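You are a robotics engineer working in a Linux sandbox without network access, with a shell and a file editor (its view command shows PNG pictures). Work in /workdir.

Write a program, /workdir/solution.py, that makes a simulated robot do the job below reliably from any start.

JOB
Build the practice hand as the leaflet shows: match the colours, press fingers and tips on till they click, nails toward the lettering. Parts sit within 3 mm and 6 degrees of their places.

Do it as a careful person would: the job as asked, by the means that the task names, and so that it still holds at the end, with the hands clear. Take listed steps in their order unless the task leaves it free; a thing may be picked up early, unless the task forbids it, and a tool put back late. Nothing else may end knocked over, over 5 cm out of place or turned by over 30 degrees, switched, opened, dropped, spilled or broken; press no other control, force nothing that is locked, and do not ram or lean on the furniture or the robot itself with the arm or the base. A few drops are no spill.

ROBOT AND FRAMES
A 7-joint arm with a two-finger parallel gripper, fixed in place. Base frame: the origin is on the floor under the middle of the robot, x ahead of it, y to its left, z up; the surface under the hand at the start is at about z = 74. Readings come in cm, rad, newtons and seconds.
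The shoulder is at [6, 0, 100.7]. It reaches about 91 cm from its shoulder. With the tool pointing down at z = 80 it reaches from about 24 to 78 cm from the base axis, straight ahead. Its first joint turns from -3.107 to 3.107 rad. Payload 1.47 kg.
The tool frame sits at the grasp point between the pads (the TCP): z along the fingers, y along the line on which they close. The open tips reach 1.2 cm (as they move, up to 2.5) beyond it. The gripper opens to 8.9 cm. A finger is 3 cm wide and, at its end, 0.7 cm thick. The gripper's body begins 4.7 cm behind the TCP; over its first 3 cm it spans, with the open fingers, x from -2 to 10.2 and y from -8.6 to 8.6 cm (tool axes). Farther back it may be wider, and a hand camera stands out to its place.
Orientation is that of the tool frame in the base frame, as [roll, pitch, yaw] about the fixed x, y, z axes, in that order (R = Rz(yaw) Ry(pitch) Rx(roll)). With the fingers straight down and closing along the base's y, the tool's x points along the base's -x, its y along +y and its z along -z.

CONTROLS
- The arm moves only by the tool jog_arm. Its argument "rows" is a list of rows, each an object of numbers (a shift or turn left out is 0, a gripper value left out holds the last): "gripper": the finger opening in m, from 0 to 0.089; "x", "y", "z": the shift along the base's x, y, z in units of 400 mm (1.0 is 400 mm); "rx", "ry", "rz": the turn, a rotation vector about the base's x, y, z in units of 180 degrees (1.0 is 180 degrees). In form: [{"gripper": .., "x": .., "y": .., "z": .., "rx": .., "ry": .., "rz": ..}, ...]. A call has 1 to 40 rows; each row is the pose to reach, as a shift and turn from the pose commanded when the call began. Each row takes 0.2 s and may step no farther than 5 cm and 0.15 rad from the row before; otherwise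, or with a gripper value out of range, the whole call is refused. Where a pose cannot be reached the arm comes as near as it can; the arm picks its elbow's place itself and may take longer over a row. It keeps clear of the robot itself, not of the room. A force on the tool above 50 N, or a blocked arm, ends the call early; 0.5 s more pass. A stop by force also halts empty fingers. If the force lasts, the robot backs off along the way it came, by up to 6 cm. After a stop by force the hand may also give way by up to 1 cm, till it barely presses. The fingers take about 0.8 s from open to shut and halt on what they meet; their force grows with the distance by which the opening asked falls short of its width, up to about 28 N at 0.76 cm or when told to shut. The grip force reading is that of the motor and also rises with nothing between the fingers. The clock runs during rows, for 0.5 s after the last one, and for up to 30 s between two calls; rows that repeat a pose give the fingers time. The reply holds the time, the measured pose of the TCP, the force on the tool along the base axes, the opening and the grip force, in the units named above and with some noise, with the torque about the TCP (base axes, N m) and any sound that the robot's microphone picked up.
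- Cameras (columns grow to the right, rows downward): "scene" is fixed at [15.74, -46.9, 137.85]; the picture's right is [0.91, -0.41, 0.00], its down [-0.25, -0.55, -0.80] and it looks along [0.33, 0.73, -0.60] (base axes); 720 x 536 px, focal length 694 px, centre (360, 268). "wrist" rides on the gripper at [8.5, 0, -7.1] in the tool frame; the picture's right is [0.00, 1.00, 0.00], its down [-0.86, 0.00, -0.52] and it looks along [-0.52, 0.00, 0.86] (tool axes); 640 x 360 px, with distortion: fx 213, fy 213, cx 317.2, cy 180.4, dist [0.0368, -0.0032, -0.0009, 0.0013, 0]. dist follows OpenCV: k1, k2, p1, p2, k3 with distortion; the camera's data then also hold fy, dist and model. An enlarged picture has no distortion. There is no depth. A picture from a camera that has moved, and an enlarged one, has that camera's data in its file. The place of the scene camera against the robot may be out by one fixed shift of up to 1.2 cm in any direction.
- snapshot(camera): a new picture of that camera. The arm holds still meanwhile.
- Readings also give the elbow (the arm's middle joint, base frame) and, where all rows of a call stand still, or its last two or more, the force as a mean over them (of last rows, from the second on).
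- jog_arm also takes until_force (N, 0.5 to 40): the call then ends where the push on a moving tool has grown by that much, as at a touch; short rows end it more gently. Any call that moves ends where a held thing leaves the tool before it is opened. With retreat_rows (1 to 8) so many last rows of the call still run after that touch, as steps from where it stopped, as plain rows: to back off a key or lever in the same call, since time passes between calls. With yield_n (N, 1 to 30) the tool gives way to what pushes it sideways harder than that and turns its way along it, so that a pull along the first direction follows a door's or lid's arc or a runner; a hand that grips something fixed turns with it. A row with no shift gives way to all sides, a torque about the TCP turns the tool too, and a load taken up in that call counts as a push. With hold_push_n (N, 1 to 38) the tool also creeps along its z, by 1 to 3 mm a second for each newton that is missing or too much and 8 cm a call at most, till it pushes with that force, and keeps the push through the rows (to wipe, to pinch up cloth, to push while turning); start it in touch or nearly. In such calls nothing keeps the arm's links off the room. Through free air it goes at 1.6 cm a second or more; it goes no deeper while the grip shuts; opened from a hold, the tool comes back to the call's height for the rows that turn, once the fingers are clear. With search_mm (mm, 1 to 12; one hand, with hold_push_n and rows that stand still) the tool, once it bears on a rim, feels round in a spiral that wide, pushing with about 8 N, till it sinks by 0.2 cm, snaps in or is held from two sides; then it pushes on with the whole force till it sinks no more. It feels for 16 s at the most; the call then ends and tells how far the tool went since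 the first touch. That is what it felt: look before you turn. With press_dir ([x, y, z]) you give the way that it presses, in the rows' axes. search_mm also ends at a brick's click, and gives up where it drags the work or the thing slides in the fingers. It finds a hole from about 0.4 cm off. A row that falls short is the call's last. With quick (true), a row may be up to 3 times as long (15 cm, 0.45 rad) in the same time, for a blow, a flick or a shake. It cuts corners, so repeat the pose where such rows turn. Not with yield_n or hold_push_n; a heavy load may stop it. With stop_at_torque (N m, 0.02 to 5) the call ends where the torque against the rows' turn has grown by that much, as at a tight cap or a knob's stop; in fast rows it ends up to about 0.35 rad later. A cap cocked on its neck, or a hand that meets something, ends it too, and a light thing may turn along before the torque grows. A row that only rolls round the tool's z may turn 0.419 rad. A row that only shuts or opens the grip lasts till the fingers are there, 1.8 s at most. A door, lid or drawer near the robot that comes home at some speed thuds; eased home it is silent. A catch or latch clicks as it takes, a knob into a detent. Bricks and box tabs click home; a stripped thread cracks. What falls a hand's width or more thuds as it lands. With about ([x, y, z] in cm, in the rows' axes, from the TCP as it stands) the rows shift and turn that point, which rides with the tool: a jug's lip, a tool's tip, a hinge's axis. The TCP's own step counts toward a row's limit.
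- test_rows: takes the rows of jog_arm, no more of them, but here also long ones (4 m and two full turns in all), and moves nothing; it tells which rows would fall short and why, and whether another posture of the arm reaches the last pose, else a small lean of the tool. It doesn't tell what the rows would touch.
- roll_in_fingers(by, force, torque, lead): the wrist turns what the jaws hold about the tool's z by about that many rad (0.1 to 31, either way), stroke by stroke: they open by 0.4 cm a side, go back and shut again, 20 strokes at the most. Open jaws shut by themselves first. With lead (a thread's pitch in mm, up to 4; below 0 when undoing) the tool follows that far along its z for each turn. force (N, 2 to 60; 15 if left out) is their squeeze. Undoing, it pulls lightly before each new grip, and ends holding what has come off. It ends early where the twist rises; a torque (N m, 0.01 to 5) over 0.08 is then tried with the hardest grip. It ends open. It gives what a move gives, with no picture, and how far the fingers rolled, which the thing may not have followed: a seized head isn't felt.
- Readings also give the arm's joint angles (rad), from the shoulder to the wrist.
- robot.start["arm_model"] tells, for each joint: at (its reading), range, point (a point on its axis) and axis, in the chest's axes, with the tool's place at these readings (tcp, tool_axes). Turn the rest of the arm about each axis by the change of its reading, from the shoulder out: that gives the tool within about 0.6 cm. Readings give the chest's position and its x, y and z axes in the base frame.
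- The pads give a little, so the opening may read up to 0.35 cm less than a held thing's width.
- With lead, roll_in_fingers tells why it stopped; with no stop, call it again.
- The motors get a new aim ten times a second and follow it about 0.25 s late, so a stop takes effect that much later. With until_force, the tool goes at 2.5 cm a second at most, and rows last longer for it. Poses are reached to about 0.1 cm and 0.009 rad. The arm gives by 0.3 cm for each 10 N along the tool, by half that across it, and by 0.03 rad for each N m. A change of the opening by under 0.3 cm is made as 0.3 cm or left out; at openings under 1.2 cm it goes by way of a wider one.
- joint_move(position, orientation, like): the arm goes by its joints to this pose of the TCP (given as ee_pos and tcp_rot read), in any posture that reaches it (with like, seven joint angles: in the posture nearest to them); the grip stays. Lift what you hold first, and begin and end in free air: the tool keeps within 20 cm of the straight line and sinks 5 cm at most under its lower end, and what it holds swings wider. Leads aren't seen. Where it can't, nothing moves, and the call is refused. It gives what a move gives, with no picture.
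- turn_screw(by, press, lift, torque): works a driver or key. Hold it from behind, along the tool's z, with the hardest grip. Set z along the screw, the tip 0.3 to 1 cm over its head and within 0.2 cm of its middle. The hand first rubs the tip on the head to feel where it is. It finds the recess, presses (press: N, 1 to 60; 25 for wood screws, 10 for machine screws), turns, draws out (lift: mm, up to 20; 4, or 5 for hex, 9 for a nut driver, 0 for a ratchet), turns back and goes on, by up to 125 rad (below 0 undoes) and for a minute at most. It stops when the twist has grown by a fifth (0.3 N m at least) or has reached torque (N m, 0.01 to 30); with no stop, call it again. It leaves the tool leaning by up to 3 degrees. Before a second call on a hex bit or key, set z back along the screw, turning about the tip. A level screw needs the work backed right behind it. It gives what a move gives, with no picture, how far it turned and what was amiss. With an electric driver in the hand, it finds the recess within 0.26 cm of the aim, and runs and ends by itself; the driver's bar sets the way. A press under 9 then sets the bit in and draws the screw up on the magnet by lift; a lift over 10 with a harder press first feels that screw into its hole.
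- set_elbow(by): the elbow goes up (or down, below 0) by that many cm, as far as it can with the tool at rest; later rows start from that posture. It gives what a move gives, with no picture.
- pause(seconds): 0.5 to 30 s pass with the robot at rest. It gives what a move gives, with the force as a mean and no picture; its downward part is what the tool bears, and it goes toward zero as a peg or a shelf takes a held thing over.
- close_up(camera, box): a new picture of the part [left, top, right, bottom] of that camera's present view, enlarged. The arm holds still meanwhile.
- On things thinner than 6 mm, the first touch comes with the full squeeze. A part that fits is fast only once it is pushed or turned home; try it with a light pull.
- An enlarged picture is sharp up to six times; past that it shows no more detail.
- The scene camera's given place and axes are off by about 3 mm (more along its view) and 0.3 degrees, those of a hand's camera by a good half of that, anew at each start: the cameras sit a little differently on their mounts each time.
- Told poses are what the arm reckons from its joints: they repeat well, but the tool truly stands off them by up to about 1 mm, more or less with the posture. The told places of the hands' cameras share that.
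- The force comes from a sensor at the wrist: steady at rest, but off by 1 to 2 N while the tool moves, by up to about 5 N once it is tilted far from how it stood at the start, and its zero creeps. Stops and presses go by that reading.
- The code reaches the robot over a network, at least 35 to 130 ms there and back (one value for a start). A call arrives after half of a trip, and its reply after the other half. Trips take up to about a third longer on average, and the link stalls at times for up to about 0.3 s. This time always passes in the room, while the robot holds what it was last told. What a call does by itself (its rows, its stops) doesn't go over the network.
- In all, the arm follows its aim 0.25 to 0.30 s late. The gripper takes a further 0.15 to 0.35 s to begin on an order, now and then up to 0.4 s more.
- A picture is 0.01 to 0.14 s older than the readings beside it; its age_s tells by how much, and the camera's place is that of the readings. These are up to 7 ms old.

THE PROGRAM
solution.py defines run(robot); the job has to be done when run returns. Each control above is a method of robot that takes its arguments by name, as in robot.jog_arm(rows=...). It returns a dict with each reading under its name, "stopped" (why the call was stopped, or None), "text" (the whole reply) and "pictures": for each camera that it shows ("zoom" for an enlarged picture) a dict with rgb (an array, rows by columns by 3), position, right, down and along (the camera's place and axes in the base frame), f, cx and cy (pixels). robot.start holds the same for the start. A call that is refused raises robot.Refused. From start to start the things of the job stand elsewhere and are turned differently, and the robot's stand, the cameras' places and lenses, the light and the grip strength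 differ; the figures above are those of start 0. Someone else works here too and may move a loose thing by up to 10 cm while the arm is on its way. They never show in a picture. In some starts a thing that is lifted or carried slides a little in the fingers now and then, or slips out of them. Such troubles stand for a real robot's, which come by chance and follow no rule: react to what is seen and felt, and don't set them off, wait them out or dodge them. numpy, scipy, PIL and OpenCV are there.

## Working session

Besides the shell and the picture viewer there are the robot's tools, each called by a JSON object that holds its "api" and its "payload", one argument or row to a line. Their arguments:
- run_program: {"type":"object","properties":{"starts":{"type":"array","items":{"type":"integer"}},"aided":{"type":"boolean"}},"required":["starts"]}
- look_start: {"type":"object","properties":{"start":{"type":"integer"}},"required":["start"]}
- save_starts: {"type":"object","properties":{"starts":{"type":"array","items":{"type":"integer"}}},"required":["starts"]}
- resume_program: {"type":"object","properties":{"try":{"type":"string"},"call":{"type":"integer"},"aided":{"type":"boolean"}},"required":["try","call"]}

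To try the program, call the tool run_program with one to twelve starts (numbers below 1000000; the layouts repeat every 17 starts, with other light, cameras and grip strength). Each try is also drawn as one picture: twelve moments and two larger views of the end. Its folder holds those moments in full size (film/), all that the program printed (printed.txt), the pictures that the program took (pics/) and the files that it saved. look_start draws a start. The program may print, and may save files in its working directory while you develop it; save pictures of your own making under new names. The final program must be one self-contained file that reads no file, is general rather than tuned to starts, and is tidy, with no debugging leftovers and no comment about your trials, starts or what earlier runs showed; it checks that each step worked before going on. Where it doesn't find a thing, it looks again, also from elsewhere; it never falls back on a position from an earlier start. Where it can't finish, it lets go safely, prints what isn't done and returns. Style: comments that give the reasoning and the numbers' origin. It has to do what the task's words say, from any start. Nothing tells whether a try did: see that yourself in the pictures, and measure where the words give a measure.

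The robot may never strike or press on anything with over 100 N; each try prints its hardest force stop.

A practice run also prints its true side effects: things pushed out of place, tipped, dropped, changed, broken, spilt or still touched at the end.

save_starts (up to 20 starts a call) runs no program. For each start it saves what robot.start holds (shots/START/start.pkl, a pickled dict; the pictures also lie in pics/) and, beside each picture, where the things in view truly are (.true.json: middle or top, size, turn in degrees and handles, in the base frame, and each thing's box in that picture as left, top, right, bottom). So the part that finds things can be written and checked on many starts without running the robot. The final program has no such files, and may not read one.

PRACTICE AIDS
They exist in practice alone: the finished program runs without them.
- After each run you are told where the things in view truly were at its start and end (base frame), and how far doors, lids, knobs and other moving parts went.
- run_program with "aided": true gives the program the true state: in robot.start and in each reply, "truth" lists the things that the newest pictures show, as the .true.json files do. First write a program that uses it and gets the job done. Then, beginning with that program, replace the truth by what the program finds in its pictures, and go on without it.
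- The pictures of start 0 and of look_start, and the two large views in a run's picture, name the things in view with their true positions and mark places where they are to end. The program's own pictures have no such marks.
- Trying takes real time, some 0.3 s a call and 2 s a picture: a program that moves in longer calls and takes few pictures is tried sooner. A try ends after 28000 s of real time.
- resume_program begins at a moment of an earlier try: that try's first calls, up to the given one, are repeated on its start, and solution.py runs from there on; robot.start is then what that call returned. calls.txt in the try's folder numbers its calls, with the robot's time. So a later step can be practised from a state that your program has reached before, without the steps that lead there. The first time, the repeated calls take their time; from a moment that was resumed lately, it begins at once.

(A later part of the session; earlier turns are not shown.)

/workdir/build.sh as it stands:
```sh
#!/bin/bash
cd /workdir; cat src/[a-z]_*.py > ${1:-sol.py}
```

```bash
cd /workdir && cat src/j_build.py
```

```text
# ---------------------------------------------------------------- building

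def in_jaws(part, tool, held, play=0.0):
    """A prior for a held part.  The pads keep it square to them, but a round part may have
    rolled.  The camera can't tell a shift along the fingers from one across the pads; the
    first is known from the floor, unless the part has slid by about play cm."""
    back, pinch = inverse(tool), carry(inverse(held), 1.5 * Z)

    def prior(pose):
        moved = carry(back @ pose, pinch) - 1.5 * Z
        turned = np.degrees(cv2.Rodrigues((back @ pose @ inverse(held))[:3, :3])[0][:, 0])
        rolled = turned @ held[:3, 2] * part.digit
        turned = (turned - rolled * held[:3, 2]) / [1, 1 + 20 * play, 1]
        return np.hstack([moved / [0.15, 0.12, 0.03 + play], turned, rolled / 8])
    return prior


class Builder(Scout):
    """Takes the parts and puts them together."""
    # The chamfers catch 1.5 mm.  After a miss the aim is varied (cm, along the tool's x and y);
    # x comes first, as the camera tells it least well.
    AIMS = ((0, 0), (0, 0), (0.15, 0), (-0.15, 0), (0, 0.15), (0, -0.15), (0.3, 0), (-0.3, 0))
    PLAIN = 0.85      # a part that sits in the jaws as thought shows this share of its edges
    ASKEW = 3.0       # degrees: the task allows a nail 6, and the pictures are good to 2
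    SAG = 3.5         # cm: as far as a part can slide along the pads and still be held
    PALM_PLAY = 2.0   # degrees to either side, from the slot's clearance on the post
    FORCES = (14, 20, 26, 32, 38, 38)       # a push fit takes 35 N at the most
    SKEW = 7.0        # degrees off square: at 10 a corner of a pad meets the next tip

    def find_in_jaws(self):
        """Searches for a held part that has slid down, or swung about the line on which the jaws
        close.  Returns the best pose and its quality."""
        arm, part = self.arm, self.holds
        guess, best = arm.tool @ self.grasp.held, (None, 0.0)
        view = arm.view(part.centre(guess) - 0.5 * Z, 1.2 * part.solid.radius + 1.0)
        view.shaded = 0.5
        moves = itertools.product(np.arange(0, min(part.solid.radius, self.SAG), 1.4),
                                  (0, 15, -15, 30, -30, 50, -50, 70, -70))
        for down, degrees in sorted(moves, key=lambda move: 12 * move[0] + abs(move[1])):
            slid = inverse(arm.tool) @ shift(-down * Z) @ guess
            pinch = min(carry(slid, part.solid.points),
                        key=lambda point: np.linalg.norm(point - [0, arm.opening / 2, 1.3]))
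            swung = nudge(slid, np.radians([0, 0, 0, 0, degrees, 0]), pinch)
            pose, quality = fit(part.solid, arm.tool @ swung, [view], in_jaws(part, arm.tool, swung, 0.4),
                                reaches=(0.9, 0.7, 0.5, 0.35, 0.2, 0.12, 0.08))
            TRACE("held", part, pose, quality, guess, views=[view])
            if quality > max(best[1], self.CLEAR * bool(down or degrees)):
                best = pose, quality
            if quality > self.PLAIN:
                break
        return best

    def distrust_grip(self):
        """The held part may have slid unseen: it is carried higher, set down by touch and taken anew."""
        use = "shift" if self.grasp.use == "fit" else self.grasp.use
        self.grasp = self.grasp._replace(use=use, sag=self.SAG)

    def check_grip(self, play):
        """Measures how the part sits in the jaws, and tells whether it has slid by over play cm.
        If there is any doubt it is to be set down and taken anew, not fitted."""
        arm, part, grasp = self.arm, self.holds, self.grasp
        arm.settle()
        self.check_hold()
        guess = arm.tool @ grasp.held
        view = self.close_view(part, guess)
        view.shaded = 0.5           # between the jaws the colours are dim
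        pose, quality = fit(part.solid, guess, [view], in_jaws(part, arm.tool, grasp.held),
                            reaches=(0.25, 0.2, 0.12, 0.1, 0.08))
        TRACE("held", part, pose, quality, guess, views=[view])
        if quality < self.PLAIN or np.linalg.norm(part.centre(pose) - part.centre(guess)) > play:
            found, better = self.find_in_jaws()
            if better > quality + 0.08:
                pose, quality = found, better
        pose = pose if quality > self.SURE else guess
        slid = np.linalg.norm(part.centre(pose) - part.centre(guess)) > play
        self.grasp = grasp._replace(held=inverse(arm.tool) @ pose)
        if part.doubts < 3 and (quality < 0.7 or slid and grasp.use == "fit"):
            part.doubts += grasp.use == "fit"
            self.distrust_grip()
        return slid

    def let_go(self):
        """Opens the jaws a little, notes where the part is and draws the hand up from it."""
        part, grasp = self.holds, self.grasp
        part.pose, part.misses = self.arm.tool @ grasp.held, []
        self.holds = self.grasp = None
        self.arm.grip(max(self.arm.opening, grasp.width) + 1.0)
        self.rise(self.world.clutter(), 2)
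        part.home &= self.arm.clicks > 0 or not part.digit         # it may have popped out

    def close_on(self, part, grasp):
        """Comes down on a part from straight over it, and grips it."""
        arm = self.arm
        self.move(self.plan.above(grasp.tool, grasp.opening, None, self.world.clutter(), 2),
                  opening=grasp.opening)
        arm.jog(grasp.tool, step=0.5, until_force=self.TOUCH)
        if arm.reply["stopped"]:
            if arm.tool[2, 3] - grasp.tool[2, 3] > 0.25:
                raise Trouble(f"the hand touched something over the {part.name}")
            arm.jog(shift(0.08 * Z) @ arm.tool)         # off the floor
        arm.grip(0.0)
        held = inverse(arm.tool) @ grasp.tool @ grasp.held
        held[1, 3] = grasp.held[1, 3]           # the jaws centre it
        self.holds, self.grasp = part, grasp._replace(held=held)
        if not self.grips():
            self.holds = self.grasp = None
            arm.grip(grasp.opening)
            raise Trouble(f"the jaws missed the {part.name}")

    def take(self, part, uses=("fit", "stand", "shift")):
        """Picks a part up; tells whether there was room to."""
        plan, world = self.plan, self.world
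        grasp = plan.grasp(part, uses=uses)
        if grasp and grasp.use == "fit":
            self.sight(part, grasp)
        self.look_over(part, heading(-grasp.tool[:3, 0]) if grasp else plan.bearing(part.centre()) + 180)
        grasp = plan.grasp(part, uses=uses, like=grasp and grasp.tool)
        if grasp is None:
            return False
        TRACE("grasp", part, grasp)
        try:
            self.arm.grip(grasp.opening)
            self.hover(grasp.tool, grasp.joints, 2)
            # From here the camera sees the part from the side, which shows its nail best.
            if not self.confirm(part, [self.close_view(part)], world.on_floor(part, part.pose, 0.06), 0.55):
                self.follow(part, 5.0)      # from here it takes 5 s till the jaws shut
            better = plan.grasp(part, uses=(grasp.use,), like=grasp.tool, within=25)
            if better is None:
                raise Trouble(f"too little room to take the {part.name} that way")
            grasp = better
            TRACE("grasp", part, grasp)
            if np.linalg.norm((grasp.tool - self.arm.tool)[:2, 3]) > 1:
                self.hover(grasp.tool, grasp.joints, 2)
            self.close_on(part, grasp)
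        except Trouble:
            part.misses.append(grasp.tool)
            raise
        part.pose, part.misses = None, []
        for _ in range(8):          # the palm swings down in the jaws till it hangs free
            self.rise(world.clutter(), 2)
            if not self.check_grip(0.3):
                break
        return True

    def make_room(self, part):
        """Picks up a loose part that is in the way of another, or else pushes that one clear."""
        other = self.plan.blocker(part)
        if other:
            self.take(other, ("stand", "shift"))
            return
        shove = self.plan.shove(part)
        if shove is None:
            for other in self.world.loose(part.centre(), 6, part):
                other.forget()          # what seems to hem it in may be a false find
            raise Stuck(f"no way to take the {part.name}")
        start, end, joints = shove
        TRACE("shove", part, start[:3, 3], (end - start)[:3, 3], start[:3, 2])
        part.misses.append(start)
        self.arm.grip(0.0)
        self.hover(start, joints, 2)
        self.approach(start)
        self.arm.jog(end, step=0.3, until_force=self.TOUCH + 1)
        part.forget()
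        self.arm.jog(start, step=1.0)

    def set_down(self):
        """Puts the held part on a free place, upright if that is what it was taken for."""
        arm, part = self.arm, self.holds
        landing = (self.plan.landing(part, self.grasp._replace(tool=arm.tool))
                   or self.plan.landing(part, self.grasp._replace(tool=arm.tool, use="shift")))
        if landing is None:
            raise Trouble(f"no place for the {part.name}")
        tool, joints = landing
        part.misses.append(tool)            # if this place fails, another is next
        wanted = tool @ self.grasp.held
        self.hover(tool, joints, 2)
        if self.check_grip(0.5):
            raise Trouble(f"the {part.name} has slid in the jaws")
        tool, sag = wanted @ inverse(self.grasp.held), self.grasp.sag
        self.approach(shift((1.5 + sag) * Z) @ tool)
        arm.jog(shift(-1.5 * Z) @ tool, step=0.3, until_force=self.TOUCH - 1)
        TRACE("set down", arm.tool[:3, 3] - tool[:3, 3])
        if self.grips() and not (arm.reply["stopped"] and arm.tool[2, 3] < tool[2, 3] + sag + 0.6):
            raise Trouble(f"the {part.name} does not meet the table where it should")
        self.let_go()
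        part.pose = shift(-self.world.gap(part, part.pose) * Z) @ part.pose

    def sight(self, part, grasp):
        """Looks at a part's post or peg from straight above, where an error of height does no
        harm, with the hand turned as it will be when it brings the part."""
        arm, world = self.arm, self.world
        host, top = world.host(part), world.peg_top(part)
        tool = self.plan.seats(part, grasp, world.clutter(part), 0.12)[0][0]
        self.check_base(top, heading(-tool[:3, 0]), world.things())
        view = arm.view(world.peg_top(part), 3.5 if host.kind == "finger" else 6.5)
        self.trust(host, view, 0.2)

    def trust(self, host, view, cm):
        """Makes sure that what a part goes onto is within about so many cm of where it was, if
        the view shows it."""
        shows = len(outline(host.solid, host.pose, view, self.world.things(host) + self.carried())[0]) > 25
        if shows and not self.confirm(host, [view], self.world.on_seat(host, cm), self.GONE):
            host.right = False
            raise Trouble(f"the {host.name} has moved")

    def aim(self, part):
        """Brings the held part over its post or peg, and takes both in one picture, so that the
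        camera's errors cancel.  Returns the tool's pose that seats the part."""
        world, host = self.world, self.world.host(part)
        seats = self.plan.seats(part, self.grasp, world.clutter(), 0.12)
        if not seats:
            raise Trouble(f"the seat of the {part.name} is out of reach")
        self.hover(*seats[0], world.depth(part) + 1.4)
        self.check_grip(0.15)
        if self.grasp.use != "fit":
            raise Trouble(f"the {part.name} has slid in the jaws")
        self.trust(host, self.arm.view(world.peg_top(part), 3.5 if host.kind == "finger" else 5), 0.06)
        return min(self.plan.seatings(part, self.grasp), key=lambda tool: twist(tool, self.arm.tool))

    def height(self):
        """How far the held part is over its seat."""
        return (self.arm.tool @ self.grasp.held)[2, 3] - self.world.seat(self.holds)[2, 3]

    def slide_on(self, part, tool):
        """Lowers the held part onto its post or peg, till it has surely caught."""
        arm, depth = self.arm, self.world.depth(part)
        goal = tool @ shift(*self.AIMS[part.jams % len(self.AIMS)], 0)
        over = shift((depth + 0.3) * Z) @ goal
        self.approach(over)
        arm.settle()
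        arm.jog(over, shift(-0.3 * Z) @ goal, step=0.3, until_force=self.TOUCH + 1)
        TRACE("slid", arm.tool[:3, 3] - tool[:3, 3])
        # A tip sits tight from 2.5 mm on, and a chamfer takes a push too.  On the flat top of
        # the peg a push would only twist the part in the jaws.
        if depth - 0.35 < self.height() < depth - 0.02:
            arm.push(12)
        self.check_hold()
        if self.height() > depth - 0.35:
            part.jams += 1
            arm.jog(shift((depth + 1 - self.height()) * Z) @ arm.tool, step=0.5)
            raise Trouble(f"the {part.name} does not go on")

    def press(self, part):
        """Pushes the held part home; ring and palm only slide.  From 24 N on a part may creep in
        the jaws, and if these land on the palm they lever a finger out: a stiff one is left to
        stamp()."""
        def home():
            return self.arm.clicks > 0 if part.digit else self.height() < 0.25

        forces = dict(tip=self.FORCES, finger=self.FORCES[:2]).get(part.kind, (8, 16))
        self.arm.press(forces, lambda: home() or self.height() < -0.9)
        part.home = home()
        if self.height() < -0.7 and not (part.digit and part.home):
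            raise Trouble(f"the {part.name} has missed its place")

    def stamp(self, finger):
        """Presses a finger home with the shut jaws on top of its peg.  They are in line with
        the neighbours, and keep 0.6 cm off a tall one."""
        arm, grasp = self.arm, self.plan.regrip(finger, finger.pose)
        if grasp is None:
            raise Trouble(f"no way to press the {finger.name}")
        top = [0.6 * np.sign(self.plan.aside(finger)), 0, FINGER_LENGTH[finger.colour] + PEG_HEIGHT]
        tool = frame(grasp.tool[:3, :3], carry(finger.pose, top)) @ shift(0, 0, -jaw_tip(0))
        arm.clicks = 0
        self.rise(self.world.clutter(), 2)
        arm.grip(0.0)
        self.hover(tool, grasp.joints, 2)
        arm.jog(shift(1.2 * Z) @ tool, shift(-0.5 * Z) @ tool, step=0.3, until_force=self.TOUCH)
        if not arm.reply["stopped"] or arm.tool[2, 3] > tool[2, 3] + 1.2:
            raise Trouble(f"the peg of the {finger.name} is not where it should be")
        arm.press(self.FORCES, lambda: arm.clicks > 0 or arm.tool[2, 3] < tool[2, 3] - 0.8)
        self.rise(self.world.clutter(), 2)
        finger.home = arm.clicks > 0

    def mount(self):
        """Puts the held part on its seat."""
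        part = self.holds
        tool = self.aim(part)
        self.arm.clicks = 0
        self.slide_on(part, tool)
        self.press(part)
        self.let_go()
        part.pose, part.built = self.world.seat(part), True

    def inspect(self, part):
        """Makes sure that a part is on its seat; one that is not counts as loose again."""
        world, yaw = self.world, heading(-self.arm.tool[:3, 0])
        # A tip that is not pressed home may stand proud by up to 9 mm.
        proud = 0.45 * (part.kind == "tip" and not part.home)
        if part is not world.base:
            seat = world.seat(part) @ shift(proud * Z)
            world.move(part, seat @ turn(Z, heading((inverse(seat) @ part.pose)[:3, 0])))
        for turned in (0, 70, 140):
            if turned or not in_sight(part, self.close_view(part), []):
                self.face(part.centre(), yaw + turned, 36, 11 + 2 * part.solid.radius, 10, world.things(part))
            prior = near(part.pose, [0.05, 0.05, proud], [1, 1, 5]) if proud else world.on_seat(part, 0.12)
            # What was felt to go home needs less proof.
            if self.confirm(part, [self.close_view(part)], prior, self.GONE if part.home else self.SURE):
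                TRACE("seated", part)
                return
        self.check_base(carry(part.pose, part.solid.points.max(0) * Z), yaw)
        if part is not world.base:
            world.loosen(part)
            raise Trouble(f"the {part.name} is not on its seat")

    def reseat(self, part):
        """Grips a part on its seat again, turns its nail right, or by a stroke toward that, and
        presses it home."""
        arm, world = self.arm, self.world
        wrong = world.askew(part)
        skew, stroke = np.clip(wrong, -self.SKEW, self.SKEW), np.clip(wrong, -2 * self.SKEW, 2 * self.SKEW)
        grasp = self.plan.regrip(part, part.pose @ turn(Z, skew - wrong))
        if grasp is None:
            raise Trouble(f"no way to grip the {part.name} again")
        self.rise(world.clutter(), 2)
        arm.grip(grasp.opening)
        self.hover(grasp.tool, grasp.joints, 2)
        self.close_on(part, grasp)
        arm.clicks = 1 if part.home else min(arm.clicks, 0)     # under 0 its finger has popped, too
        try:
            if abs(wrong) > self.ASKEW / 2:
                # The palm goes along as far as its play lets it: turn it back afterwards.
                play = np.sign(wrong) * self.PALM_PLAY
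                for degrees in (-stroke - play, play):
                    arm.jog(nudge(arm.aim, np.radians([0, 0, 0, 0, 0, degrees]), part.pose[:3, 3]),
                            stop_at_torque=0.4)
            self.press(part)
        finally:
            self.let_go()
            part.pose = world.seat(part) @ turn(Z, wrong - stroke)

    def find_nail(self, tip, views):
        """Fits a seated tip anew, however it is turned; one fit finds a nail 30 degrees off.
        A poor fit counts only where the nail was thought to be."""
        was = tip.pose
        for yaw, least in [(yaw, self.CLEAR) for yaw in (0, 60, -60, 120, -120, 180)] + [(0, 0.5)]:
            tip.pose = was @ turn(Z, yaw)
            if self.confirm(tip, views, self.world.on_seat(tip, 0.12, 15), least, least):
                return True
        return False

    def review(self):
        """Looks at the finished hand from the side of the nails, from two places."""
        world = self.world
        tips = [part for part in world.parts if part.kind == "tip"]
        views = []
        for side in (-30, 30):
            self.face(np.mean([tip.centre() for tip in tips], axis=0),
                      heading(world.base.pose[:3, 1]) + side, 36, 17, 10)
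            views.append([self.close_view(tip) for tip in tips])
        for tip, pair in zip(tips, zip(*views)):
            tip.right = self.find_nail(tip, pair) and abs(world.askew(tip)) < self.ASKEW
            TRACE("seated", tip)

    def lose(self):
        """Deals with a part that has slipped.  If it still hangs in the jaws, it is lowered till
        it touches something.  If it was right over its peg, it may have fallen onto that."""
        arm, world, part = self.arm, self.world, self.holds
        part.last = part.centre(arm.tool @ self.grasp.held)
        self.holds = self.grasp = None
        arm.grip(0.0)
        if arm.opening > 0.3:
            lowest = world.clutter().gap(hand_at(arm.tool, arm.opening)) - 0.5
            arm.jog(shift(-lowest * Z) @ arm.tool, step=0.5, until_force=self.TOUCH)
        arm.grip(arm.opening + 2.5)
        if world.host(part).built and np.linalg.norm((part.last - part.centre(world.seat(part)))[:2]) < 0.6:
            part.pose, part.built = world.seat(part), True

    def advance(self, part):
        """Does what a part needs next."""
        world = self.world
        for other in world.parts:
            if other.pose is None and other is not self.holds and (other is part or not other.covered):
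                self.seek(other, other.last)
        if self.holds and (self.holds is not part or self.grasp.use != "fit"):
            self.set_down()
        elif self.holds:
            self.mount()
        elif not part.built:
            if not self.take(part):
                self.make_room(part)
        else:
            self.inspect(part)
            # What three more presses don't send home may have clicked unheard: the work goes on.
            part.presses += not part.home
            part.right = (part.home or part.presses > 3) and abs(world.askew(part)) < self.ASKEW
            if not part.right:
                self.stamp(part) if part.kind == "finger" else self.reseat(part)

    def build(self):
        """Builds the parts in, in the order of the leaflet, and reviews the hand."""
        steps, troubles, reviews, surveyed = Counter(), Counter(), 0, False
        while True:
            part = next((part for part in self.world.parts if not part.right), None)
            if part is None and reviews == 3:
                return
            steps[part] += 1
            if steps[part] > 60:        # an untroubled part takes five steps at the most
                raise Trouble("too many tries")
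            TRACE("build", part, steps[part])
            try:
                if self.holds and not self.grips():
                    self.lose()
                if not surveyed:
                    self.survey()
                    surveyed = True
                elif part:
                    self.advance(part)
                else:
                    reviews += 1
                    self.review()
                    if all(part.right for part in self.world.parts):
                        return
            except (Trouble, self.arm.robot.Refused) as trouble:
                troubles[part, str(trouble)] += 1
                if troubles[part, str(trouble)] > getattr(trouble, "retries", Trouble.retries):
                    raise
                print(f"Trying again: {trouble}")
                if self.holds:      # a slide along the camera's line of sight hardly shows
                    self.distrust_grip()
                if isinstance(trouble, Knock):      # then nothing is certain any more
                    surveyed = False
                    self.arm.jog(shift(10 * Z) @ self.arm.tool, step=1.0, until_force=15)

    def withdraw(self):
        """Sets down what is still in the jaws, or else lowers it on the spot; takes the hand clear."""
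        for release in (self.set_down, self.set_down, self.lose, self.lose):
            try:
                if self.holds:
                    release() if self.grips() else self.lose()
                return self.rise(self.world.clutter(), 10)
            except (Trouble, self.arm.robot.Refused) as trouble:
                print(f"While withdrawing: {trouble}")


def run(robot):
    builder = Builder(robot)
    try:
        builder.build()
    except (Trouble, robot.Refused) as trouble:
        print(f"Giving up: {trouble}")
    builder.withdraw()
    undone = [part.name for part in builder.world.parts[1:] if not (part.right and part.home)]
    print("Not done: " + ", ".join(undone) if undone else "The hand is built.")
```

```bash
cd /workdir && cat src/a_head.py && cat mk.sh final.sh sm.sh lg.sh
```

```text
"""Builds the practice hand of the leaflet: ring, palm, thumb, its tip, fingers, tips.

Units are cm, degrees and newtons; a pose is a 4 x 4 matrix in the robot's base frame.
"""
import functools
import itertools
from collections import Counter, namedtuple

import cv2
import numpy as np
from scipy.spatial import ConvexHull
from scipy.spatial.transform import Rotation

X, Y, Z = np.eye(3)


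# ---------------------------------------------------------------- poses

def turn(axis, degrees):
    """The pose that turns about a unit axis through the origin."""
    return frame(cv2.Rodrigues(np.radians(degrees) * np.asarray(axis, float))[0])


def frame(axes=None, origin=(0, 0, 0)):
    pose = np.eye(4)
    if axes is not None:
        pose[:3, :3] = axes
    pose[:3, 3] = origin
    return pose


def shift(*xyz):
    return frame(origin=xyz[0] if len(xyz) == 1 else xyz)


def inverse(pose):
    return frame(pose[:3, :3].T, -pose[:3, :3].T @ pose[:3, 3])


def carry(pose, points):
    return np.asarray(points, float) @ pose[:3, :3].T + pose[:3, 3]


def unit(vector):
    return vector / np.maximum(np.linalg.norm(vector, axis=-1, keepdims=True), 1e-12)


def rotvec(axes):
    return Rotation.from_matrix(axes[:3, :3]).as_rotvec()


def heading(vector):
    return np.degrees(np.arctan2(vector[1], vector[0]))


def angle(a, b):
    return np.degrees(np.arccos(np.clip(unit(a) @ unit(b), -1, 1)))


def apart(a, b):
    return np.linalg.norm(a[:3, 3] - b[:3, 3])


def twist(a, b):
    return np.degrees(np.linalg.norm(rotvec(inverse(a) @ b)))


def wrap(degrees):
    return (degrees + 180) % 360 - 180


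def nudge(pose, step, about):
    """The pose shifted by step[:3] and turned by the rotation vector step[3:] about a point."""
    return shift(about + step[:3]) @ frame(cv2.Rodrigues(step[3:])[0]) @ shift(-about) @ pose


def upright(origin, yaw):
    return shift(origin) @ turn(Z, yaw)


def lying(origin, towards, roll=0.0):
    """A pose whose z is level and points to the heading; with no roll its -y is on top."""
    return shift(origin) @ turn(Z, towards - 90) @ turn(X, -90) @ turn(Z, roll)
#!/bin/bash
# mk.sh [STOP part name] [resume run] [call]: dev build with tracing into solution.py
cd /workdir; ./build.sh; 
( cat sol.py exp/trace.py; echo "STOP='$1'"; echo "FAULT=${FAULT:-None}"; if [ -n "$2" ]; then echo "RESUME=('$2',$3)"; else echo "RESUME=None"; fi ) > solution.py; python3 -c "import ast;ast.parse(open('solution.py').read())"
#!/bin/bash
# final.sh: the program without tracing -> solution.py
cd /workdir; ./build.sh; grep -v 'TRACE(' sol.py > solution.py
python3 -c "import ast;ast.parse(open('solution.py').read())" && wc -l solution.py
python3 -m pyflakes solution.py 2>/dev/null
awk 'length>110{print FILENAME": "FNR": "length}' solution.py
#!/bin/bash
# sm.sh run: short summary of a run
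grep -E "====|FAULT|PRINT|REFUSED|END|Error|jaws|heard': 'thud|slid \[[^]]*\]$" runs/$1/log.txt | cut -c1-${2:-130} | sed -E 's/ cpu [0-9]+$//' | awk '/====/{printf "\n%s %s %s %s:",$1,$2,$5,($6 ~ /^[0-9]/ ? "" : $6);next} /slid/{printf " %s%s%s",$4,","$5,","$6;next} {printf "\n      %s",$0}'; echo
#!/bin/bash
# lg.sh run [from call] [to call] [all]: the log of a run
f=runs/$1/log.txt; awk -v a=${2:-0} -v b=${3:-99999} '($1+0>=a && $1+0<=b) || $1 !~ /^[0-9]+$/' $f | sed -E "s/\{'stops so far[^}]*\}//" | if [ -n "$4" ]; then cat; else grep -v -E '^[0-9]+ t[0-9]+   \. (jog [0-9]+|joi )  \[.*[0-9]  $| cfm |^ '; fi | cut -c1-190
```

```bash
cd /workdir && ./mk.sh "" && tail -3 solution.py
```

```text
STOP=''
FAULT=None
RESUME=None
```

{"api": "run_program", "payload": {
  "starts": [336,337,338,339,340,341,342,343,344,345,346,347],
  "aided": true
}}

```text
start 336: the program ran to its end; ended at 1674 s after 1382 calls; force stops 0; side effects: none; picture: runs/053_start336/film.png
truly, at the start (base frame, cm): hand base middle [23.3, 57.8, 76.7], turned 156.0 degrees; wrist ring middle [24.3, 80.1, 75.3], turned 122.0 degrees; plastic palm middle [0.0, 66.9, 75.5], turned 164.0 degrees; plastic thumb middle [53.7, 42.0, 75.0], turned -70.0 degrees; red nailed fingertip middle [52.1, 37.3, 74.9], turned -71.0 degrees; orange pegged finger middle [37.0, 46.1, 75.7], turned -24.0 degrees; orange nailed fingertip middle [41.9, 42.5, 75.6], turned 120.0 degrees; green pegged finger middle [37.0, 35.8, 75.7], turned -31.0 degrees; green nailed fingertip middle [58.1, 40.3, 74.8], turned 75.0 degrees; blue pegged finger middle [60.1, 44.7, 74.9], turned 111.0 degrees; blue nailed fingertip middle [39.0, 53.9, 75.6], turned 178.0 degrees; purple pegged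 finger middle [32.2, 41.7, 75.6], turned 127.0 degrees; purple nailed fingertip middle [44.4, 44.5, 75.5], turned -60.0 degrees; parts board middle [42.4, 46.7, 74.8], turned -45.0 degrees
truly, at the end (base frame, cm): hand base middle [23.3, 57.8, 76.7], turned 156.0 degrees; wrist ring middle [23.4, 57.8, 76.5], turned 154.0 degrees; plastic palm middle [24.6, 57.2, 82.2], turned 154.0 degrees; plastic thumb middle [28.9, 55.1, 84.5], turned 125.0 degrees; red nailed fingertip middle [29.0, 55.2, 86.8], turned 154.0 degrees; orange pegged finger middle [26.3, 56.4, 88.9], turned 62.0 degrees; orange nailed fingertip middle [26.4, 56.4, 92.2], turned 151.0 degrees; green pegged finger middle [24.3, 57.3, 89.5], turned 89.0 degrees; green nailed fingertip middle [24.4, 57.4, 93.4], turned 156.0 degrees; blue pegged finger middle [22.4, 58.3, 89.1], turned 99.0 degrees; blue nailed fingertip middle [22.4, 58.3, 92.7], turned 157.0 degrees; purple pegged finger middle [20.4, 59.2, 88.2], turned -13.0 degrees; purple nailed fingertip middle [20.4, 59.3, 90.8], turned 157.0 degrees; parts board middle [42.3, 46.8, 74.8], turned -46.0 degrees
Trying again: stopped in row 13: the arm was blocked (arm near the robot's body); the commanded pose is now the measured one
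Trying again: the green tip has slipped from the jaws
Trying again: the blue tip has slipped from the jaws
Trying again: the purple tip has slipped from the jaws
Trying again: the purple tip has slipped from the jaws
The hand is built.

start 337: the program ran to its end; ended at 1147 s after 951 calls; force stops 0; side effects: none; picture: runs/053_start337/film.png
truly, at the start (base frame, cm): hand base middle [22.0, 55.9, 76.7], turned 39.0 degrees; wrist ring middle [9.1, 63.3, 75.5], turned 130.0 degrees; plastic palm middle [2.2, 70.8, 79.8], turned 26.0 degrees; plastic thumb middle [48.4, 30.5, 75.0], turned -67.0 degrees; red nailed fingertip middle [44.6, 33.2, 74.9], turned -63.0 degrees; orange pegged finger middle [41.0, 41.3, 75.7], turned -10.0 degrees; orange nailed fingertip middle [46.6, 45.3, 75.6], turned -35.0 degrees; green pegged finger middle [33.4, 52.1, 75.5], turned -177.0 degrees; green nailed fingertip middle [31.2, 37.3, 75.6], turned 170.0 degrees; blue pegged finger middle [54.2, 36.9, 74.9], turned 59.0 degrees; blue nailed fingertip middle [39.6, 55.1, 75.6], turned 51.0 degrees; purple pegged finger middle [37.0, 44.9, 75.6], turned -20.0 degrees; purple nailed fingertip middle [34.5, 39.0, 75.5], turned -102.0 degrees; parts board middle [38.9, 43.1, 74.8], turned -45.0 degrees
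truly, at the end (base frame, cm): hand base middle [22.0, 55.9, 76.7], turned 39.0 degrees; wrist ring middle [21.9, 55.9, 76.5], turned -141.0 degrees; plastic palm middle [20.8, 55.0, 82.2], turned 39.0 degrees; plastic thumb middle [17.1, 52.0, 84.5], turned -62.0 degrees; red nailed fingertip middle [17.1, 51.9, 86.8], turned 39.0 degrees; orange pegged finger middle [19.3, 53.8, 88.9], turned -65.0 degrees; orange nailed fingertip middle [19.4, 53.8, 92.2], turned 38.0 degrees; green pegged finger middle [21.1, 55.2, 89.5], turned -115.0 degrees; green nailed fingertip middle [21.1, 55.1, 93.4], turned 39.0 degrees; blue pegged finger middle [22.8, 56.5, 89.1], turned -3.0 degrees; blue nailed fingertip middle [22.8, 56.5, 92.7], turned 38.0 degrees; purple pegged finger middle [24.5, 57.9, 88.2], turned 114.0 degrees; purple nailed fingertip middle [24.5, 57.9, 90.8], turned 37.0 degrees; practice hand leaflet middle [41.5, 77.8, 87.3], turned -49.0 degrees; parts board middle [38.9, 43.1, 74.8], turned -45.0 degrees
The hand is built.

start 338: the program ran to its end; ended at 1216 s after 1045 calls; force stops 0; side effects: none; picture: runs/053_start338/film.png
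truly, at the start (base frame, cm): hand base middle [21.9, 52.8, 76.7], turned -79.0 degrees; wrist ring middle [17.1, 76.7, 75.5], turned -111.0 degrees; plastic palm middle [12.1, 83.0, 79.8], turned -149.0 degrees; plastic thumb middle [60.7, 35.2, 75.0], turned 180.0 degrees; red nailed fingertip middle [34.4, 32.5, 75.7], turned 79.0 degrees; orange pegged finger middle [50.2, 31.0, 74.9], turned -52.0 degrees; orange nailed fingertip middle [46.4, 47.4, 75.6], turned 26.0 degrees; green pegged finger middle [45.8, 52.6, 75.7], turned -92.0 degrees; green nailed fingertip middle [44.8, 36.2, 75.6], turned 104.0 degrees; blue pegged finger middle [49.6, 25.4, 74.9], turned 139.0 degrees; blue nailed fingertip middle [28.2, 41.7, 74.8], turned -149.0 degrees; purple pegged finger middle [48.9, 21.0, 74.8], turned -97.0 degrees; purple nailed fingertip middle [54.3, 33.4, 74.7], turned 94.0 degrees; parts board middle [42.4, 39.6, 74.8], turned -45.0 degrees
truly, at the end (base frame, cm): hand base middle [21.9, 52.8, 76.7], turned -79.0 degrees; wrist ring middle [21.9, 52.8, 76.5], turned 102.0 degrees; plastic palm middle [21.6, 54.2, 82.2], turned -79.0 degrees; plastic thumb middle [20.7, 58.9, 84.5], turned -5.0 degrees; red nailed fingertip middle [20.7, 58.9, 86.8], turned -78.0 degrees; orange pegged finger middle [21.3, 56.1, 88.9], turned 124.0 degrees; orange nailed fingertip middle [21.2, 56.1, 92.2], turned -77.0 degrees; green pegged finger middle [21.7, 53.9, 89.5], turned -20.0 degrees; green nailed fingertip middle [21.6, 53.9, 93.4], turned -78.0 degrees; blue pegged finger middle [22.1, 51.8, 89.1], turned -92.0 degrees; blue nailed fingertip middle [22.1, 51.8, 92.7], turned -77.0 degrees; purple pegged finger middle [22.5, 49.6, 88.2], turned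 29.0 degrees; purple nailed fingertip middle [22.5, 49.6, 90.8], turned -78.0 degrees; parts board middle [11.0, 71.1, 75.2], turned -45.0 degrees; practice hand leaflet middle [45.5, 75.0, 87.3], turned -43.0 degrees; parts board middle [42.4, 39.6, 74.8], turned -45.0 degrees
The hand is built.

start 339: the program ran to its end; ended at 1056 s after 955 calls; force stops 0; side effects: none; picture: runs/053_start339/film.png
truly, at the start (base frame, cm): hand base middle [18.1, 61.5, 76.7], turned 89.0 degrees; wrist ring middle [1.2, 70.1, 75.5], turned 160.0 degrees; plastic palm middle [-3.7, 78.1, 79.8], turned 66.0 degrees; plastic thumb middle [32.1, 40.1, 75.8], turned -136.0 degrees; red nailed fingertip middle [24.6, 40.1, 76.6], turned -45.0 degrees; orange pegged finger middle [39.3, 39.4, 75.7], turned -140.0 degrees; orange nailed fingertip middle [45.3, 38.7, 74.8], turned 139.0 degrees; green pegged finger middle [22.7, 28.6, 74.9], turned 29.0 degrees; green nailed fingertip middle [28.8, 35.9, 76.6], turned -45.0 degrees; blue pegged finger middle [40.0, 30.4, 74.9], turned -9.0 degrees; blue nailed fingertip middle [30.2, 53.8, 75.6], turned -57.0 degrees; purple pegged finger middle [35.5, 50.4, 75.6], turned 53.0 degrees; purple nailed fingertip middle [28.5, 45.1, 75.5], turned -89.0 degrees; parts board middle [31.8, 43.1, 74.8], turned -45.0 degrees; practice hand leaflet middle [33.7, 80.7, 87.3], turned -45.0 degrees
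truly, at the end (base frame, cm): hand base middle [18.1, 61.6, 76.7], turned 89.0 degrees; wrist ring middle [18.1, 61.5, 76.5], turned 89.0 degrees; plastic palm middle [18.0, 60.1, 82.2], turned 89.0 degrees; plastic thumb middle [17.9, 55.3, 84.5], turned -34.0 degrees; red nailed fingertip middle [18.0, 55.3, 86.8], turned 87.0 degrees; orange pegged finger middle [18.0, 58.2, 88.9], turned 113.0 degrees; orange nailed fingertip middle [18.0, 58.2, 92.2], turned 88.0 degrees; green pegged finger middle [18.1, 60.4, 89.5], turned 102.0 degrees; green nailed fingertip middle [18.1, 60.4, 93.4], turned 89.0 degrees; blue pegged finger middle [18.1, 62.6, 89.1], turned 42.0 degrees; blue nailed fingertip middle [18.1, 62.6, 92.7], turned 88.0 degrees; purple pegged finger middle [18.2, 64.8, 88.2], turned 35.0 degrees; purple nailed fingertip middle [18.2, 64.8, 90.8], turned 90.0 degrees; practice hand leaflet middle [33.7, 80.7, 87.3], turned -45.0 degrees; parts board middle [0.4, 74.6, 75.2], turned -45.0 degrees; parts board middle [31.8, 43.1, 74.8], turned -45.0 degrees
The hand is built.

start 340: the program ran to its end; ended at 927 s after 779 calls; force stops 0; side effects: none; picture: runs/053_start340/film.png
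truly, at the start (base frame, cm): hand base middle [44.6, 25.9, 76.7], turned -130.0 degrees; wrist ring middle [55.6, 42.6, 75.5], turned 13.0 degrees; plastic palm middle [54.2, 54.1, 79.8], turned -83.0 degrees; plastic thumb middle [52.5, 1.3, 75.8], turned -45.0 degrees; red nailed fingertip middle [48.2, -0.4, 75.7], turned 47.0 degrees; orange pegged finger middle [39.0, 1.1, 75.7], turned 152.0 degrees; orange nailed fingertip middle [49.1, -5.4, 75.6], turned -12.0 degrees; green pegged finger middle [54.8, 7.4, 75.7], turned -150.0 degrees; green nailed fingertip middle [50.5, -11.1, 74.9], turned 48.0 degrees; blue pegged finger middle [55.8, -3.0, 77.7], turned -90.0 degrees; blue nailed fingertip middle [42.8, 11.9, 75.6], turned 88.0 degrees; purple pegged finger middle [50.8, 6.0, 76.7], turned -90.0 degrees; purple nailed fingertip middle [55.1, -13.2, 74.7], turned 38.0 degrees; parts board middle [48.0, 3.0, 74.8], turned -90.0 degrees; practice hand leaflet middle [74.7, 16.5, 87.3], turned -83.0 degrees; parts board middle [48.0, 47.5, 75.2], turned -90.0 degrees
truly, at the end (base frame, cm): hand base middle [44.6, 25.9, 76.7], turned -130.0 degrees; wrist ring middle [44.7, 25.9, 76.5], turned 50.0 degrees; plastic palm middle [45.5, 27.0, 82.2], turned -130.0 degrees; plastic thumb middle [48.7, 30.7, 84.5], turned 138.0 degrees; red nailed fingertip middle [48.6, 30.7, 86.8], turned -129.0 degrees; orange pegged finger middle [46.8, 28.5, 88.9], turned 136.0 degrees; orange nailed fingertip middle [46.8, 28.5, 92.2], turned -129.0 degrees; green pegged finger middle [45.4, 26.8, 89.5], turned 4.0 degrees; green nailed fingertip middle [45.3, 26.8, 93.4], turned -130.0 degrees; blue pegged finger middle [43.9, 25.1, 89.1], turned -30.0 degrees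; blue nailed fingertip middle [43.9, 25.2, 92.7], turned -129.0 degrees; purple pegged finger middle [42.5, 23.4, 88.2], turned -40.0 degrees; purple nailed fingertip middle [42.5, 23.5, 90.8], turned -130.0 degrees; parts board middle [48.0, 47.5, 75.2], turned -90.0 degrees
The hand is built.

start 341: the program ran to its end; ended at 1298 s after 1051 calls; force stops 0; side effects: none; picture: runs/053_start341/film.png
truly, at the start (base frame, cm): hand base middle [8.2, 61.0, 76.7], turned 159.0 degrees; wrist ring middle [-6.7, 71.1, 75.5], turned -23.0 degrees; plastic palm middle [-0.3, 77.1, 79.8], turned 138.0 degrees; plastic thumb middle [36.4, 37.0, 75.0], turned -64.0 degrees; red nailed fingertip middle [29.4, 42.1, 75.7], turned -114.0 degrees; orange pegged finger middle [22.6, 46.1, 75.7], turned 67.0 degrees; orange nailed fingertip middle [34.8, 51.0, 75.6], turned 64.0 degrees; green pegged finger middle [21.8, 57.1, 74.9], turned 114.0 degrees; green nailed fingertip middle [23.6, 40.1, 75.6], turned -78.0 degrees; blue pegged finger middle [36.0, 31.2, 74.9], turned 18.0 degrees; blue nailed fingertip middle [16.3, 41.5, 75.6], turned -23.0 degrees; purple pegged finger middle [43.8, 42.2, 74.8], turned -8.0 degrees; purple nailed fingertip middle [39.5, 39.6, 74.8], turned 148.0 degrees; parts board middle [28.3, 46.7, 74.8], turned -45.0 degrees
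truly, at the end (base frame, cm): hand base middle [8.2, 61.0, 76.7], turned 159.0 degrees; wrist ring middle [8.2, 61.0, 76.5], turned 158.0 degrees; plastic palm middle [9.5, 60.5, 82.2], turned 159.0 degrees; plastic thumb middle [14.0, 58.7, 84.5], turned 158.0 degrees; red nailed fingertip middle [14.0, 58.7, 86.9], turned 158.0 degrees; orange pegged finger middle [11.3, 59.8, 88.9], turned 112.0 degrees; orange nailed fingertip middle [11.3, 59.8, 92.2], turned 156.0 degrees; green pegged finger middle [9.3, 60.6, 89.5], turned 18.0 degrees; green nailed fingertip middle [9.3, 60.6, 93.4], turned 159.0 degrees; blue pegged finger middle [7.2, 61.4, 89.1], turned 34.0 degrees; blue nailed fingertip middle [7.2, 61.4, 92.7], turned 160.0 degrees; purple pegged finger middle [5.2, 62.2, 88.2], turned 156.0 degrees; purple nailed fingertip middle [5.2, 62.2, 90.8], turned 161.0 degrees; practice hand leaflet middle [29.1, 82.1, 87.3], turned -41.0 degrees; parts board middle [28.3, 46.7, 74.8], turned -45.0 degrees; parts board middle [-3.2, 78.1, 75.2], turned -45.0 degrees
The hand is built.

start 342: the program ran to its end; ended at 1216 s after 946 calls; force stops 0; side effects: none; picture: runs/053_start342/film.png
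truly, at the start (base frame, cm): hand base middle [49.6, 19.7, 76.7], turned -35.0 degrees; wrist ring middle [45.6, 51.0, 75.5], turned -29.0 degrees; plastic palm middle [50.1, 37.9, 79.8], turned 167.0 degrees; plastic thumb middle [47.3, 1.6, 75.8], turned -68.0 degrees; red nailed fingertip middle [40.8, 1.0, 76.6], turned -90.0 degrees; orange pegged finger middle [45.0, -17.2, 74.9], turned 73.0 degrees; orange nailed fingertip middle [51.9, -3.5, 75.6], turned -39.0 degrees; green pegged finger middle [40.4, 5.2, 75.7], turned -156.0 degrees; green nailed fingertip middle [37.3, -3.2, 75.6], turned -65.0 degrees; blue pegged finger middle [52.2, -7.6, 75.7], turned -62.0 degrees; blue nailed fingertip middle [52.0, 4.9, 75.6], turned -24.0 degrees; purple pegged finger middle [56.1, -14.3, 74.8], turned -53.0 degrees; purple nailed fingertip middle [45.6, -10.1, 75.5], turned -88.0 degrees; parts board middle [48.0, -2.0, 74.8], turned -90.0 degrees; practice hand leaflet middle [75.5, 21.7, 87.3], turned -89.0 degrees; parts board middle [47.6, 42.4, 75.2], turned -91.0 degrees
truly, at the end (base frame, cm): hand base middle [49.7, 19.7, 76.7], turned -35.0 degrees; wrist ring middle [49.7, 19.7, 76.5], turned -35.0 degrees; plastic palm middle [48.5, 20.5, 82.2], turned -35.0 degrees; plastic thumb middle [44.6, 23.2, 84.5], turned -107.0 degrees; red nailed fingertip middle [44.5, 23.2, 86.8], turned -37.0 degrees; orange pegged finger middle [47.0, 21.6, 88.9], turned 54.0 degrees; orange nailed fingertip middle [46.9, 21.5, 92.2], turned -35.0 degrees; green pegged finger middle [48.8, 20.3, 89.5], turned 75.0 degrees; green nailed fingertip middle [48.7, 20.3, 93.4], turned -36.0 degrees; blue pegged finger middle [50.6, 19.0, 89.1], turned 53.0 degrees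; blue nailed fingertip middle [50.5, 19.0, 92.7], turned -37.0 degrees; purple pegged finger middle [52.4, 17.8, 88.2], turned -42.0 degrees; purple nailed fingertip middle [52.3, 17.7, 90.8], turned -35.0 degrees; practice hand leaflet middle [75.5, 21.7, 87.3], turned -89.0 degrees; parts board middle [48.0, -2.0, 74.8], turned -90.0 degrees
The hand is built.

start 343: the program ran to its end; ended at 1350 s after 1100 calls; force stops 0; side effects: none; picture: runs/053_start343/film.png
truly, at the start (base frame, cm): hand base middle [26.3, 53.0, 76.7], turned 127.0 degrees; wrist ring middle [24.4, 75.4, 75.5], turned 150.0 degrees; plastic palm middle [14.4, 82.9, 79.8], turned -66.0 degrees; plastic thumb middle [50.6, 25.5, 75.0], turned -29.0 degrees; red nailed fingertip middle [51.7, 46.9, 75.7], turned 16.0 degrees; orange pegged finger middle [45.3, 49.0, 75.7], turned -132.0 degrees; orange nailed fingertip middle [43.4, 45.6, 75.6], turned 45.0 degrees; green pegged finger middle [45.3, 55.7, 75.7], turned 13.0 degrees; green nailed fingertip middle [56.1, 33.4, 74.8], turned 92.0 degrees; blue pegged finger middle [60.6, 35.5, 74.9], turned 50.0 degrees; blue nailed fingertip middle [34.3, 37.0, 75.6], turned -68.0 degrees; purple pegged finger middle [59.8, 40.4, 74.8], turned -23.0 degrees; purple nailed fingertip middle [45.2, 42.2, 75.5], turned -1.0 degrees
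truly, at the end (base frame, cm): hand base middle [26.3, 53.0, 76.7], turned 127.0 degrees; wrist ring middle [26.3, 53.0, 76.5], turned 126.0 degrees; plastic palm middle [27.1, 51.9, 82.2], turned 126.0 degrees; plastic thumb middle [30.0, 48.0, 84.5], turned 32.0 degrees; red nailed fingertip middle [30.0, 48.0, 86.8], turned 126.0 degrees; orange pegged finger middle [28.3, 50.3, 88.9], turned -135.0 degrees; orange nailed fingertip middle [28.3, 50.4, 92.2], turned 125.0 degrees; green pegged finger middle [27.0, 52.1, 89.5], turned 17.0 degrees; green nailed fingertip middle [27.0, 52.1, 93.4], turned 126.0 degrees; blue pegged finger middle [25.6, 53.9, 89.1], turned -2.0 degrees; blue nailed fingertip middle [25.7, 53.9, 92.7], turned 126.0 degrees; purple pegged finger middle [24.3, 55.7, 88.2], turned -103.0 degrees; purple nailed fingertip middle [24.4, 55.7, 90.8], turned 127.0 degrees; practice hand leaflet middle [53.4, 71.7, 87.3], turned -48.0 degrees; parts board middle [46.0, 43.1, 74.8], turned -45.0 degrees; parts board middle [14.5, 74.6, 75.2], turned -45.0 degrees
Trying again: the orange tip has slipped from the jaws
The hand is built.

start 344: the program ran to its end; ended at 1257 s after 1071 calls; force stops 0; side effects: none; picture: runs/053_start344/film.png
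truly, at the start (base frame, cm): hand base middle [19.5, 57.7, 76.7], turned -62.0 degrees; wrist ring middle [-0.1, 59.4, 75.3], turned 166.0 degrees; plastic palm middle [4.8, 81.5, 79.8], turned -68.0 degrees; plastic thumb middle [46.1, 28.4, 75.0], turned 59.0 degrees; red nailed fingertip middle [47.1, 34.6, 75.0], turned 109.0 degrees; orange pegged finger middle [42.7, 33.9, 75.7], turned 139.0 degrees; orange nailed fingertip middle [41.8, 25.6, 74.8], turned -42.0 degrees; green pegged finger middle [15.6, 30.6, 74.9], turned -158.0 degrees; green nailed fingertip middle [31.2, 32.1, 75.6], turned 75.0 degrees; blue pegged finger middle [35.9, 38.1, 75.7], turned 59.0 degrees; blue nailed fingertip middle [20.4, 31.7, 74.9], turned 160.0 degrees; purple pegged finger middle [40.7, 36.0, 75.6], turned 57.0 degrees; purple nailed fingertip middle [47.2, 32.5, 74.8], turned 158.0 degrees; parts board middle [35.7, 39.1, 74.8], turned -42.0 degrees; practice hand leaflet middle [41.0, 72.3, 87.3], turned -53.0 degrees
truly, at the end (base frame, cm): hand base middle [19.5, 57.7, 76.7], turned -62.0 degrees; wrist ring middle [19.5, 57.7, 76.5], turned -63.0 degrees; plastic palm middle [18.8, 59.0, 82.2], turned -61.0 degrees; plastic thumb middle [16.5, 63.2, 84.5], turned 31.0 degrees; red nailed fingertip middle [16.5, 63.2, 86.8], turned -60.0 degrees; orange pegged finger middle [17.9, 60.6, 88.9], turned 68.0 degrees; orange nailed fingertip middle [17.8, 60.6, 92.2], turned -61.0 degrees; green pegged finger middle [18.9, 58.7, 89.5], turned 177.0 degrees; green nailed fingertip middle [18.9, 58.7, 93.4], turned -61.0 degrees; blue pegged finger middle [20.0, 56.8, 89.1], turned 70.0 degrees; blue nailed fingertip middle [20.0, 56.8, 92.7], turned -61.0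 degrees; purple pegged finger middle [21.1, 54.9, 88.2], turned -60.0 degrees; purple nailed fingertip middle [21.0, 54.8, 90.8], turned -61.0 degrees; practice hand leaflet middle [41.0, 72.3, 87.3], turned -53.0 degrees; parts board middle [4.2, 70.5, 75.2], turned -45.0 degrees
Trying again: the ring has moved
The hand is built.

start 345: the program ran to its end; ended at 1177 s after 1009 calls; force stops 0; side effects: none; picture: runs/053_start345/film.png
truly, at the start (base frame, cm): hand base middle [30.1, 60.8, 76.7], turned 49.0 degrees; wrist ring middle [10.4, 65.4, 75.5], turned 15.0 degrees; plastic palm middle [8.5, 77.6, 79.8], turned -135.0 degrees; plastic thumb middle [48.2, 51.0, 75.8], turned -131.0 degrees; red nailed fingertip middle [53.2, 33.5, 74.9], turned 73.0 degrees; orange pegged finger middle [45.1, 39.4, 75.7], turned -97.0 degrees; orange nailed fingertip middle [42.6, 30.8, 75.6], turned -110.0 degrees; green pegged finger middle [45.7, 57.6, 75.5], turned 70.0 degrees; green nailed fingertip middle [58.6, 36.4, 74.8], turned -130.0 degrees; blue pegged finger middle [47.4, 26.5, 74.9], turned -121.0 degrees; blue nailed fingertip middle [40.1, 52.2, 74.9], turned -123.0 degrees; purple pegged finger middle [48.2, 45.6, 75.6], turned -89.0 degrees; purple nailed fingertip middle [52.3, 28.0, 74.7], turned 91.0 degrees; parts board middle [46.0, 43.1, 74.8], turned -45.0 degrees
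truly, at the end (base frame, cm): hand base middle [30.2, 60.8, 76.7], turned 49.0 degrees; wrist ring middle [30.1, 60.8, 76.5], turned 50.0 degrees; plastic palm middle [29.3, 59.8, 82.2], turned 48.0 degrees; plastic thumb middle [26.1, 56.2, 84.5], turned -168.0 degrees; red nailed fingertip middle [26.1, 56.1, 86.8], turned 50.0 degrees; orange pegged finger middle [28.0, 58.3, 88.9], turned -143.0 degrees; orange nailed fingertip middle [28.0, 58.3, 92.2], turned 49.0 degrees; green pegged finger middle [29.5, 60.0, 89.5], turned 1.0 degrees; green nailed fingertip middle [29.5, 60.0, 93.4], turned 49.0 degrees; blue pegged finger middle [30.9, 61.6, 89.1], turned -4.0 degrees; blue nailed fingertip middle [31.0, 61.6, 92.7], turned 49.0 degrees; purple pegged finger middle [32.4, 63.2, 88.2], turned 150.0 degrees; purple nailed fingertip middle [32.4, 63.2, 90.8], turned 47.0 degrees; parts board middle [15.5, 72.4, 75.2], turned -44.0 degrees; practice hand leaflet middle [51.9, 77.2, 87.3], turned -52.0 degrees; parts board middle [46.0, 43.1, 74.8], turned -45.0 degrees
Trying again: the purple tip has moved
The hand is built.

start 346: the program ran to its end; ended at 1131 s after 954 calls; force stops 0; side effects: none; picture: runs/053_start346/film.png
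truly, at the start (base frame, cm): hand base middle [22.0, 59.6, 76.7], turned 39.0 degrees; wrist ring middle [9.1, 72.1, 75.5], turned 74.0 degrees; plastic palm middle [17.3, 77.3, 79.8], turned 168.0 degrees; plastic thumb middle [42.8, 44.4, 75.8], turned -112.0 degrees; red nailed fingertip middle [50.0, 38.0, 75.0], turned 1.0 degrees; orange pegged finger middle [32.6, 42.2, 75.7], turned -2.0 degrees; orange nailed fingertip middle [34.1, 34.4, 75.6], turned -19.0 degrees; green pegged finger middle [25.3, 42.0, 75.7], turned -77.0 degrees; green nailed fingertip middle [38.8, 45.5, 75.6], turned -144.0 degrees; blue pegged finger middle [45.9, 32.5, 74.9], turned 35.0 degrees; blue nailed fingertip middle [30.6, 50.1, 74.9], turned -121.0 degrees; purple pegged finger middle [54.2, 38.9, 74.8], turned -133.0 degrees; purple nailed fingertip middle [53.0, 34.5, 74.8], turned 15.0 degrees; parts board middle [38.9, 43.1, 74.8], turned -45.0 degrees
truly, at the end (base frame, cm): hand base middle [22.0, 59.6, 76.7], turned 39.0 degrees; wrist ring middle [21.9, 59.6, 76.5], turned 40.0 degrees; plastic palm middle [20.9, 58.7, 82.2], turned 38.0 degrees; plastic thumb middle [17.1, 55.7, 84.5], turned -66.0 degrees; red nailed fingertip middle [17.1, 55.7, 86.8], turned 39.0 degrees; orange pegged finger middle [19.3, 57.5, 88.9], turned -151.0 degrees; orange nailed fingertip middle [19.4, 57.5, 92.2], turned 39.0 degrees; green pegged finger middle [21.1, 58.9, 89.5], turned 165.0 degrees; green nailed fingertip middle [21.1, 58.8, 93.4], turned 39.0 degrees; blue pegged finger middle [22.8, 60.2, 89.1], turned -124.0 degrees; blue nailed fingertip middle [22.8, 60.2, 92.7], turned 38.0 degrees; purple pegged finger middle [24.5, 61.6, 88.2], turned 80.0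 degrees; purple nailed fingertip middle [24.6, 61.6, 90.8], turned 39.0 degrees; parts board middle [8.9, 75.7, 75.2], turned -41.0 degrees; practice hand leaflet middle [46.0, 75.5, 87.3], turned -41.0 degrees; parts board middle [38.9, 43.1, 74.8], turned -45.0 degrees
The hand is built.

start 347: the program ran to its end; ended at 1022 s after 909 calls; force stops 0; side effects: none; picture: runs/053_start347/film.png
truly, at the start (base frame, cm): hand base middle [18.9, 54.6, 76.7], turned -130.0 degrees; wrist ring middle [2.0, 65.0, 75.5], turned 128.0 degrees; plastic palm middle [13.2, 70.3, 79.8], turned -67.0 degrees; plastic thumb middle [52.1, 33.7, 75.0], turned 59.0 degrees; red nailed fingertip middle [47.5, 30.2, 74.9], turned 93.0 degrees; orange pegged finger middle [29.8, 36.2, 75.7], turned -39.0 degrees; orange nailed fingertip middle [31.3, 28.7, 75.6], turned 80.0 degrees; green pegged finger middle [21.7, 42.7, 75.3], turned -105.0 degrees; green nailed fingertip middle [36.2, 22.4, 74.8], turned -48.0 degrees; blue pegged finger middle [40.9, 35.2, 75.7], turned -62.0 degrees; blue nailed fingertip middle [29.2, 41.9, 76.6], turned -45.0 degrees; purple pegged finger middle [36.1, 45.7, 75.6], turned 142.0 degrees; purple nailed fingertip middle [25.0, 35.5, 75.5], turned -134.0 degrees; parts board middle [5.4, 70.8, 75.2], turned -52.0 degrees; parts board middle [35.4, 39.6, 74.8], turned -45.0 degrees
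truly, at the end (base frame, cm): hand base middle [18.9, 54.6, 76.7], turned -130.0 degrees; wrist ring middle [18.9, 54.7, 76.5], turned 50.0 degrees; plastic palm middle [19.8, 55.8, 82.2], turned -130.0 degrees; plastic thumb middle [22.9, 59.4, 84.5], turned -9.0 degrees; red nailed fingertip middle [22.9, 59.5, 86.9], turned -130.0 degrees; orange pegged finger middle [21.0, 57.2, 88.9], turned 92.0 degrees; orange nailed fingertip middle [21.0, 57.3, 92.2], turned -129.0 degrees; green pegged finger middle [19.6, 55.5, 89.5], turned -135.0 degrees; green nailed fingertip middle [19.6, 55.6, 93.4], turned -128.0 degrees; blue pegged finger middle [18.2, 53.9, 89.1], turned -102.0 degrees; blue nailed fingertip middle [18.2, 53.9, 92.7], turned -129.0 degrees; purple pegged finger middle [16.8, 52.2, 88.2], turned 172.0 degrees; purple nailed fingertip middle [16.7, 52.2, 90.8], turned -129.0 degrees; practice hand leaflet middle [38.9, 75.4, 87.3], turned -44.0 degrees; parts board middle [35.4, 39.6, 74.8], turned -45.0 degrees; parts board middle [5.4, 70.8, 75.2], turned -52.0 degrees
Trying again: the blue finger has slid in the jaws
The hand is built.
```

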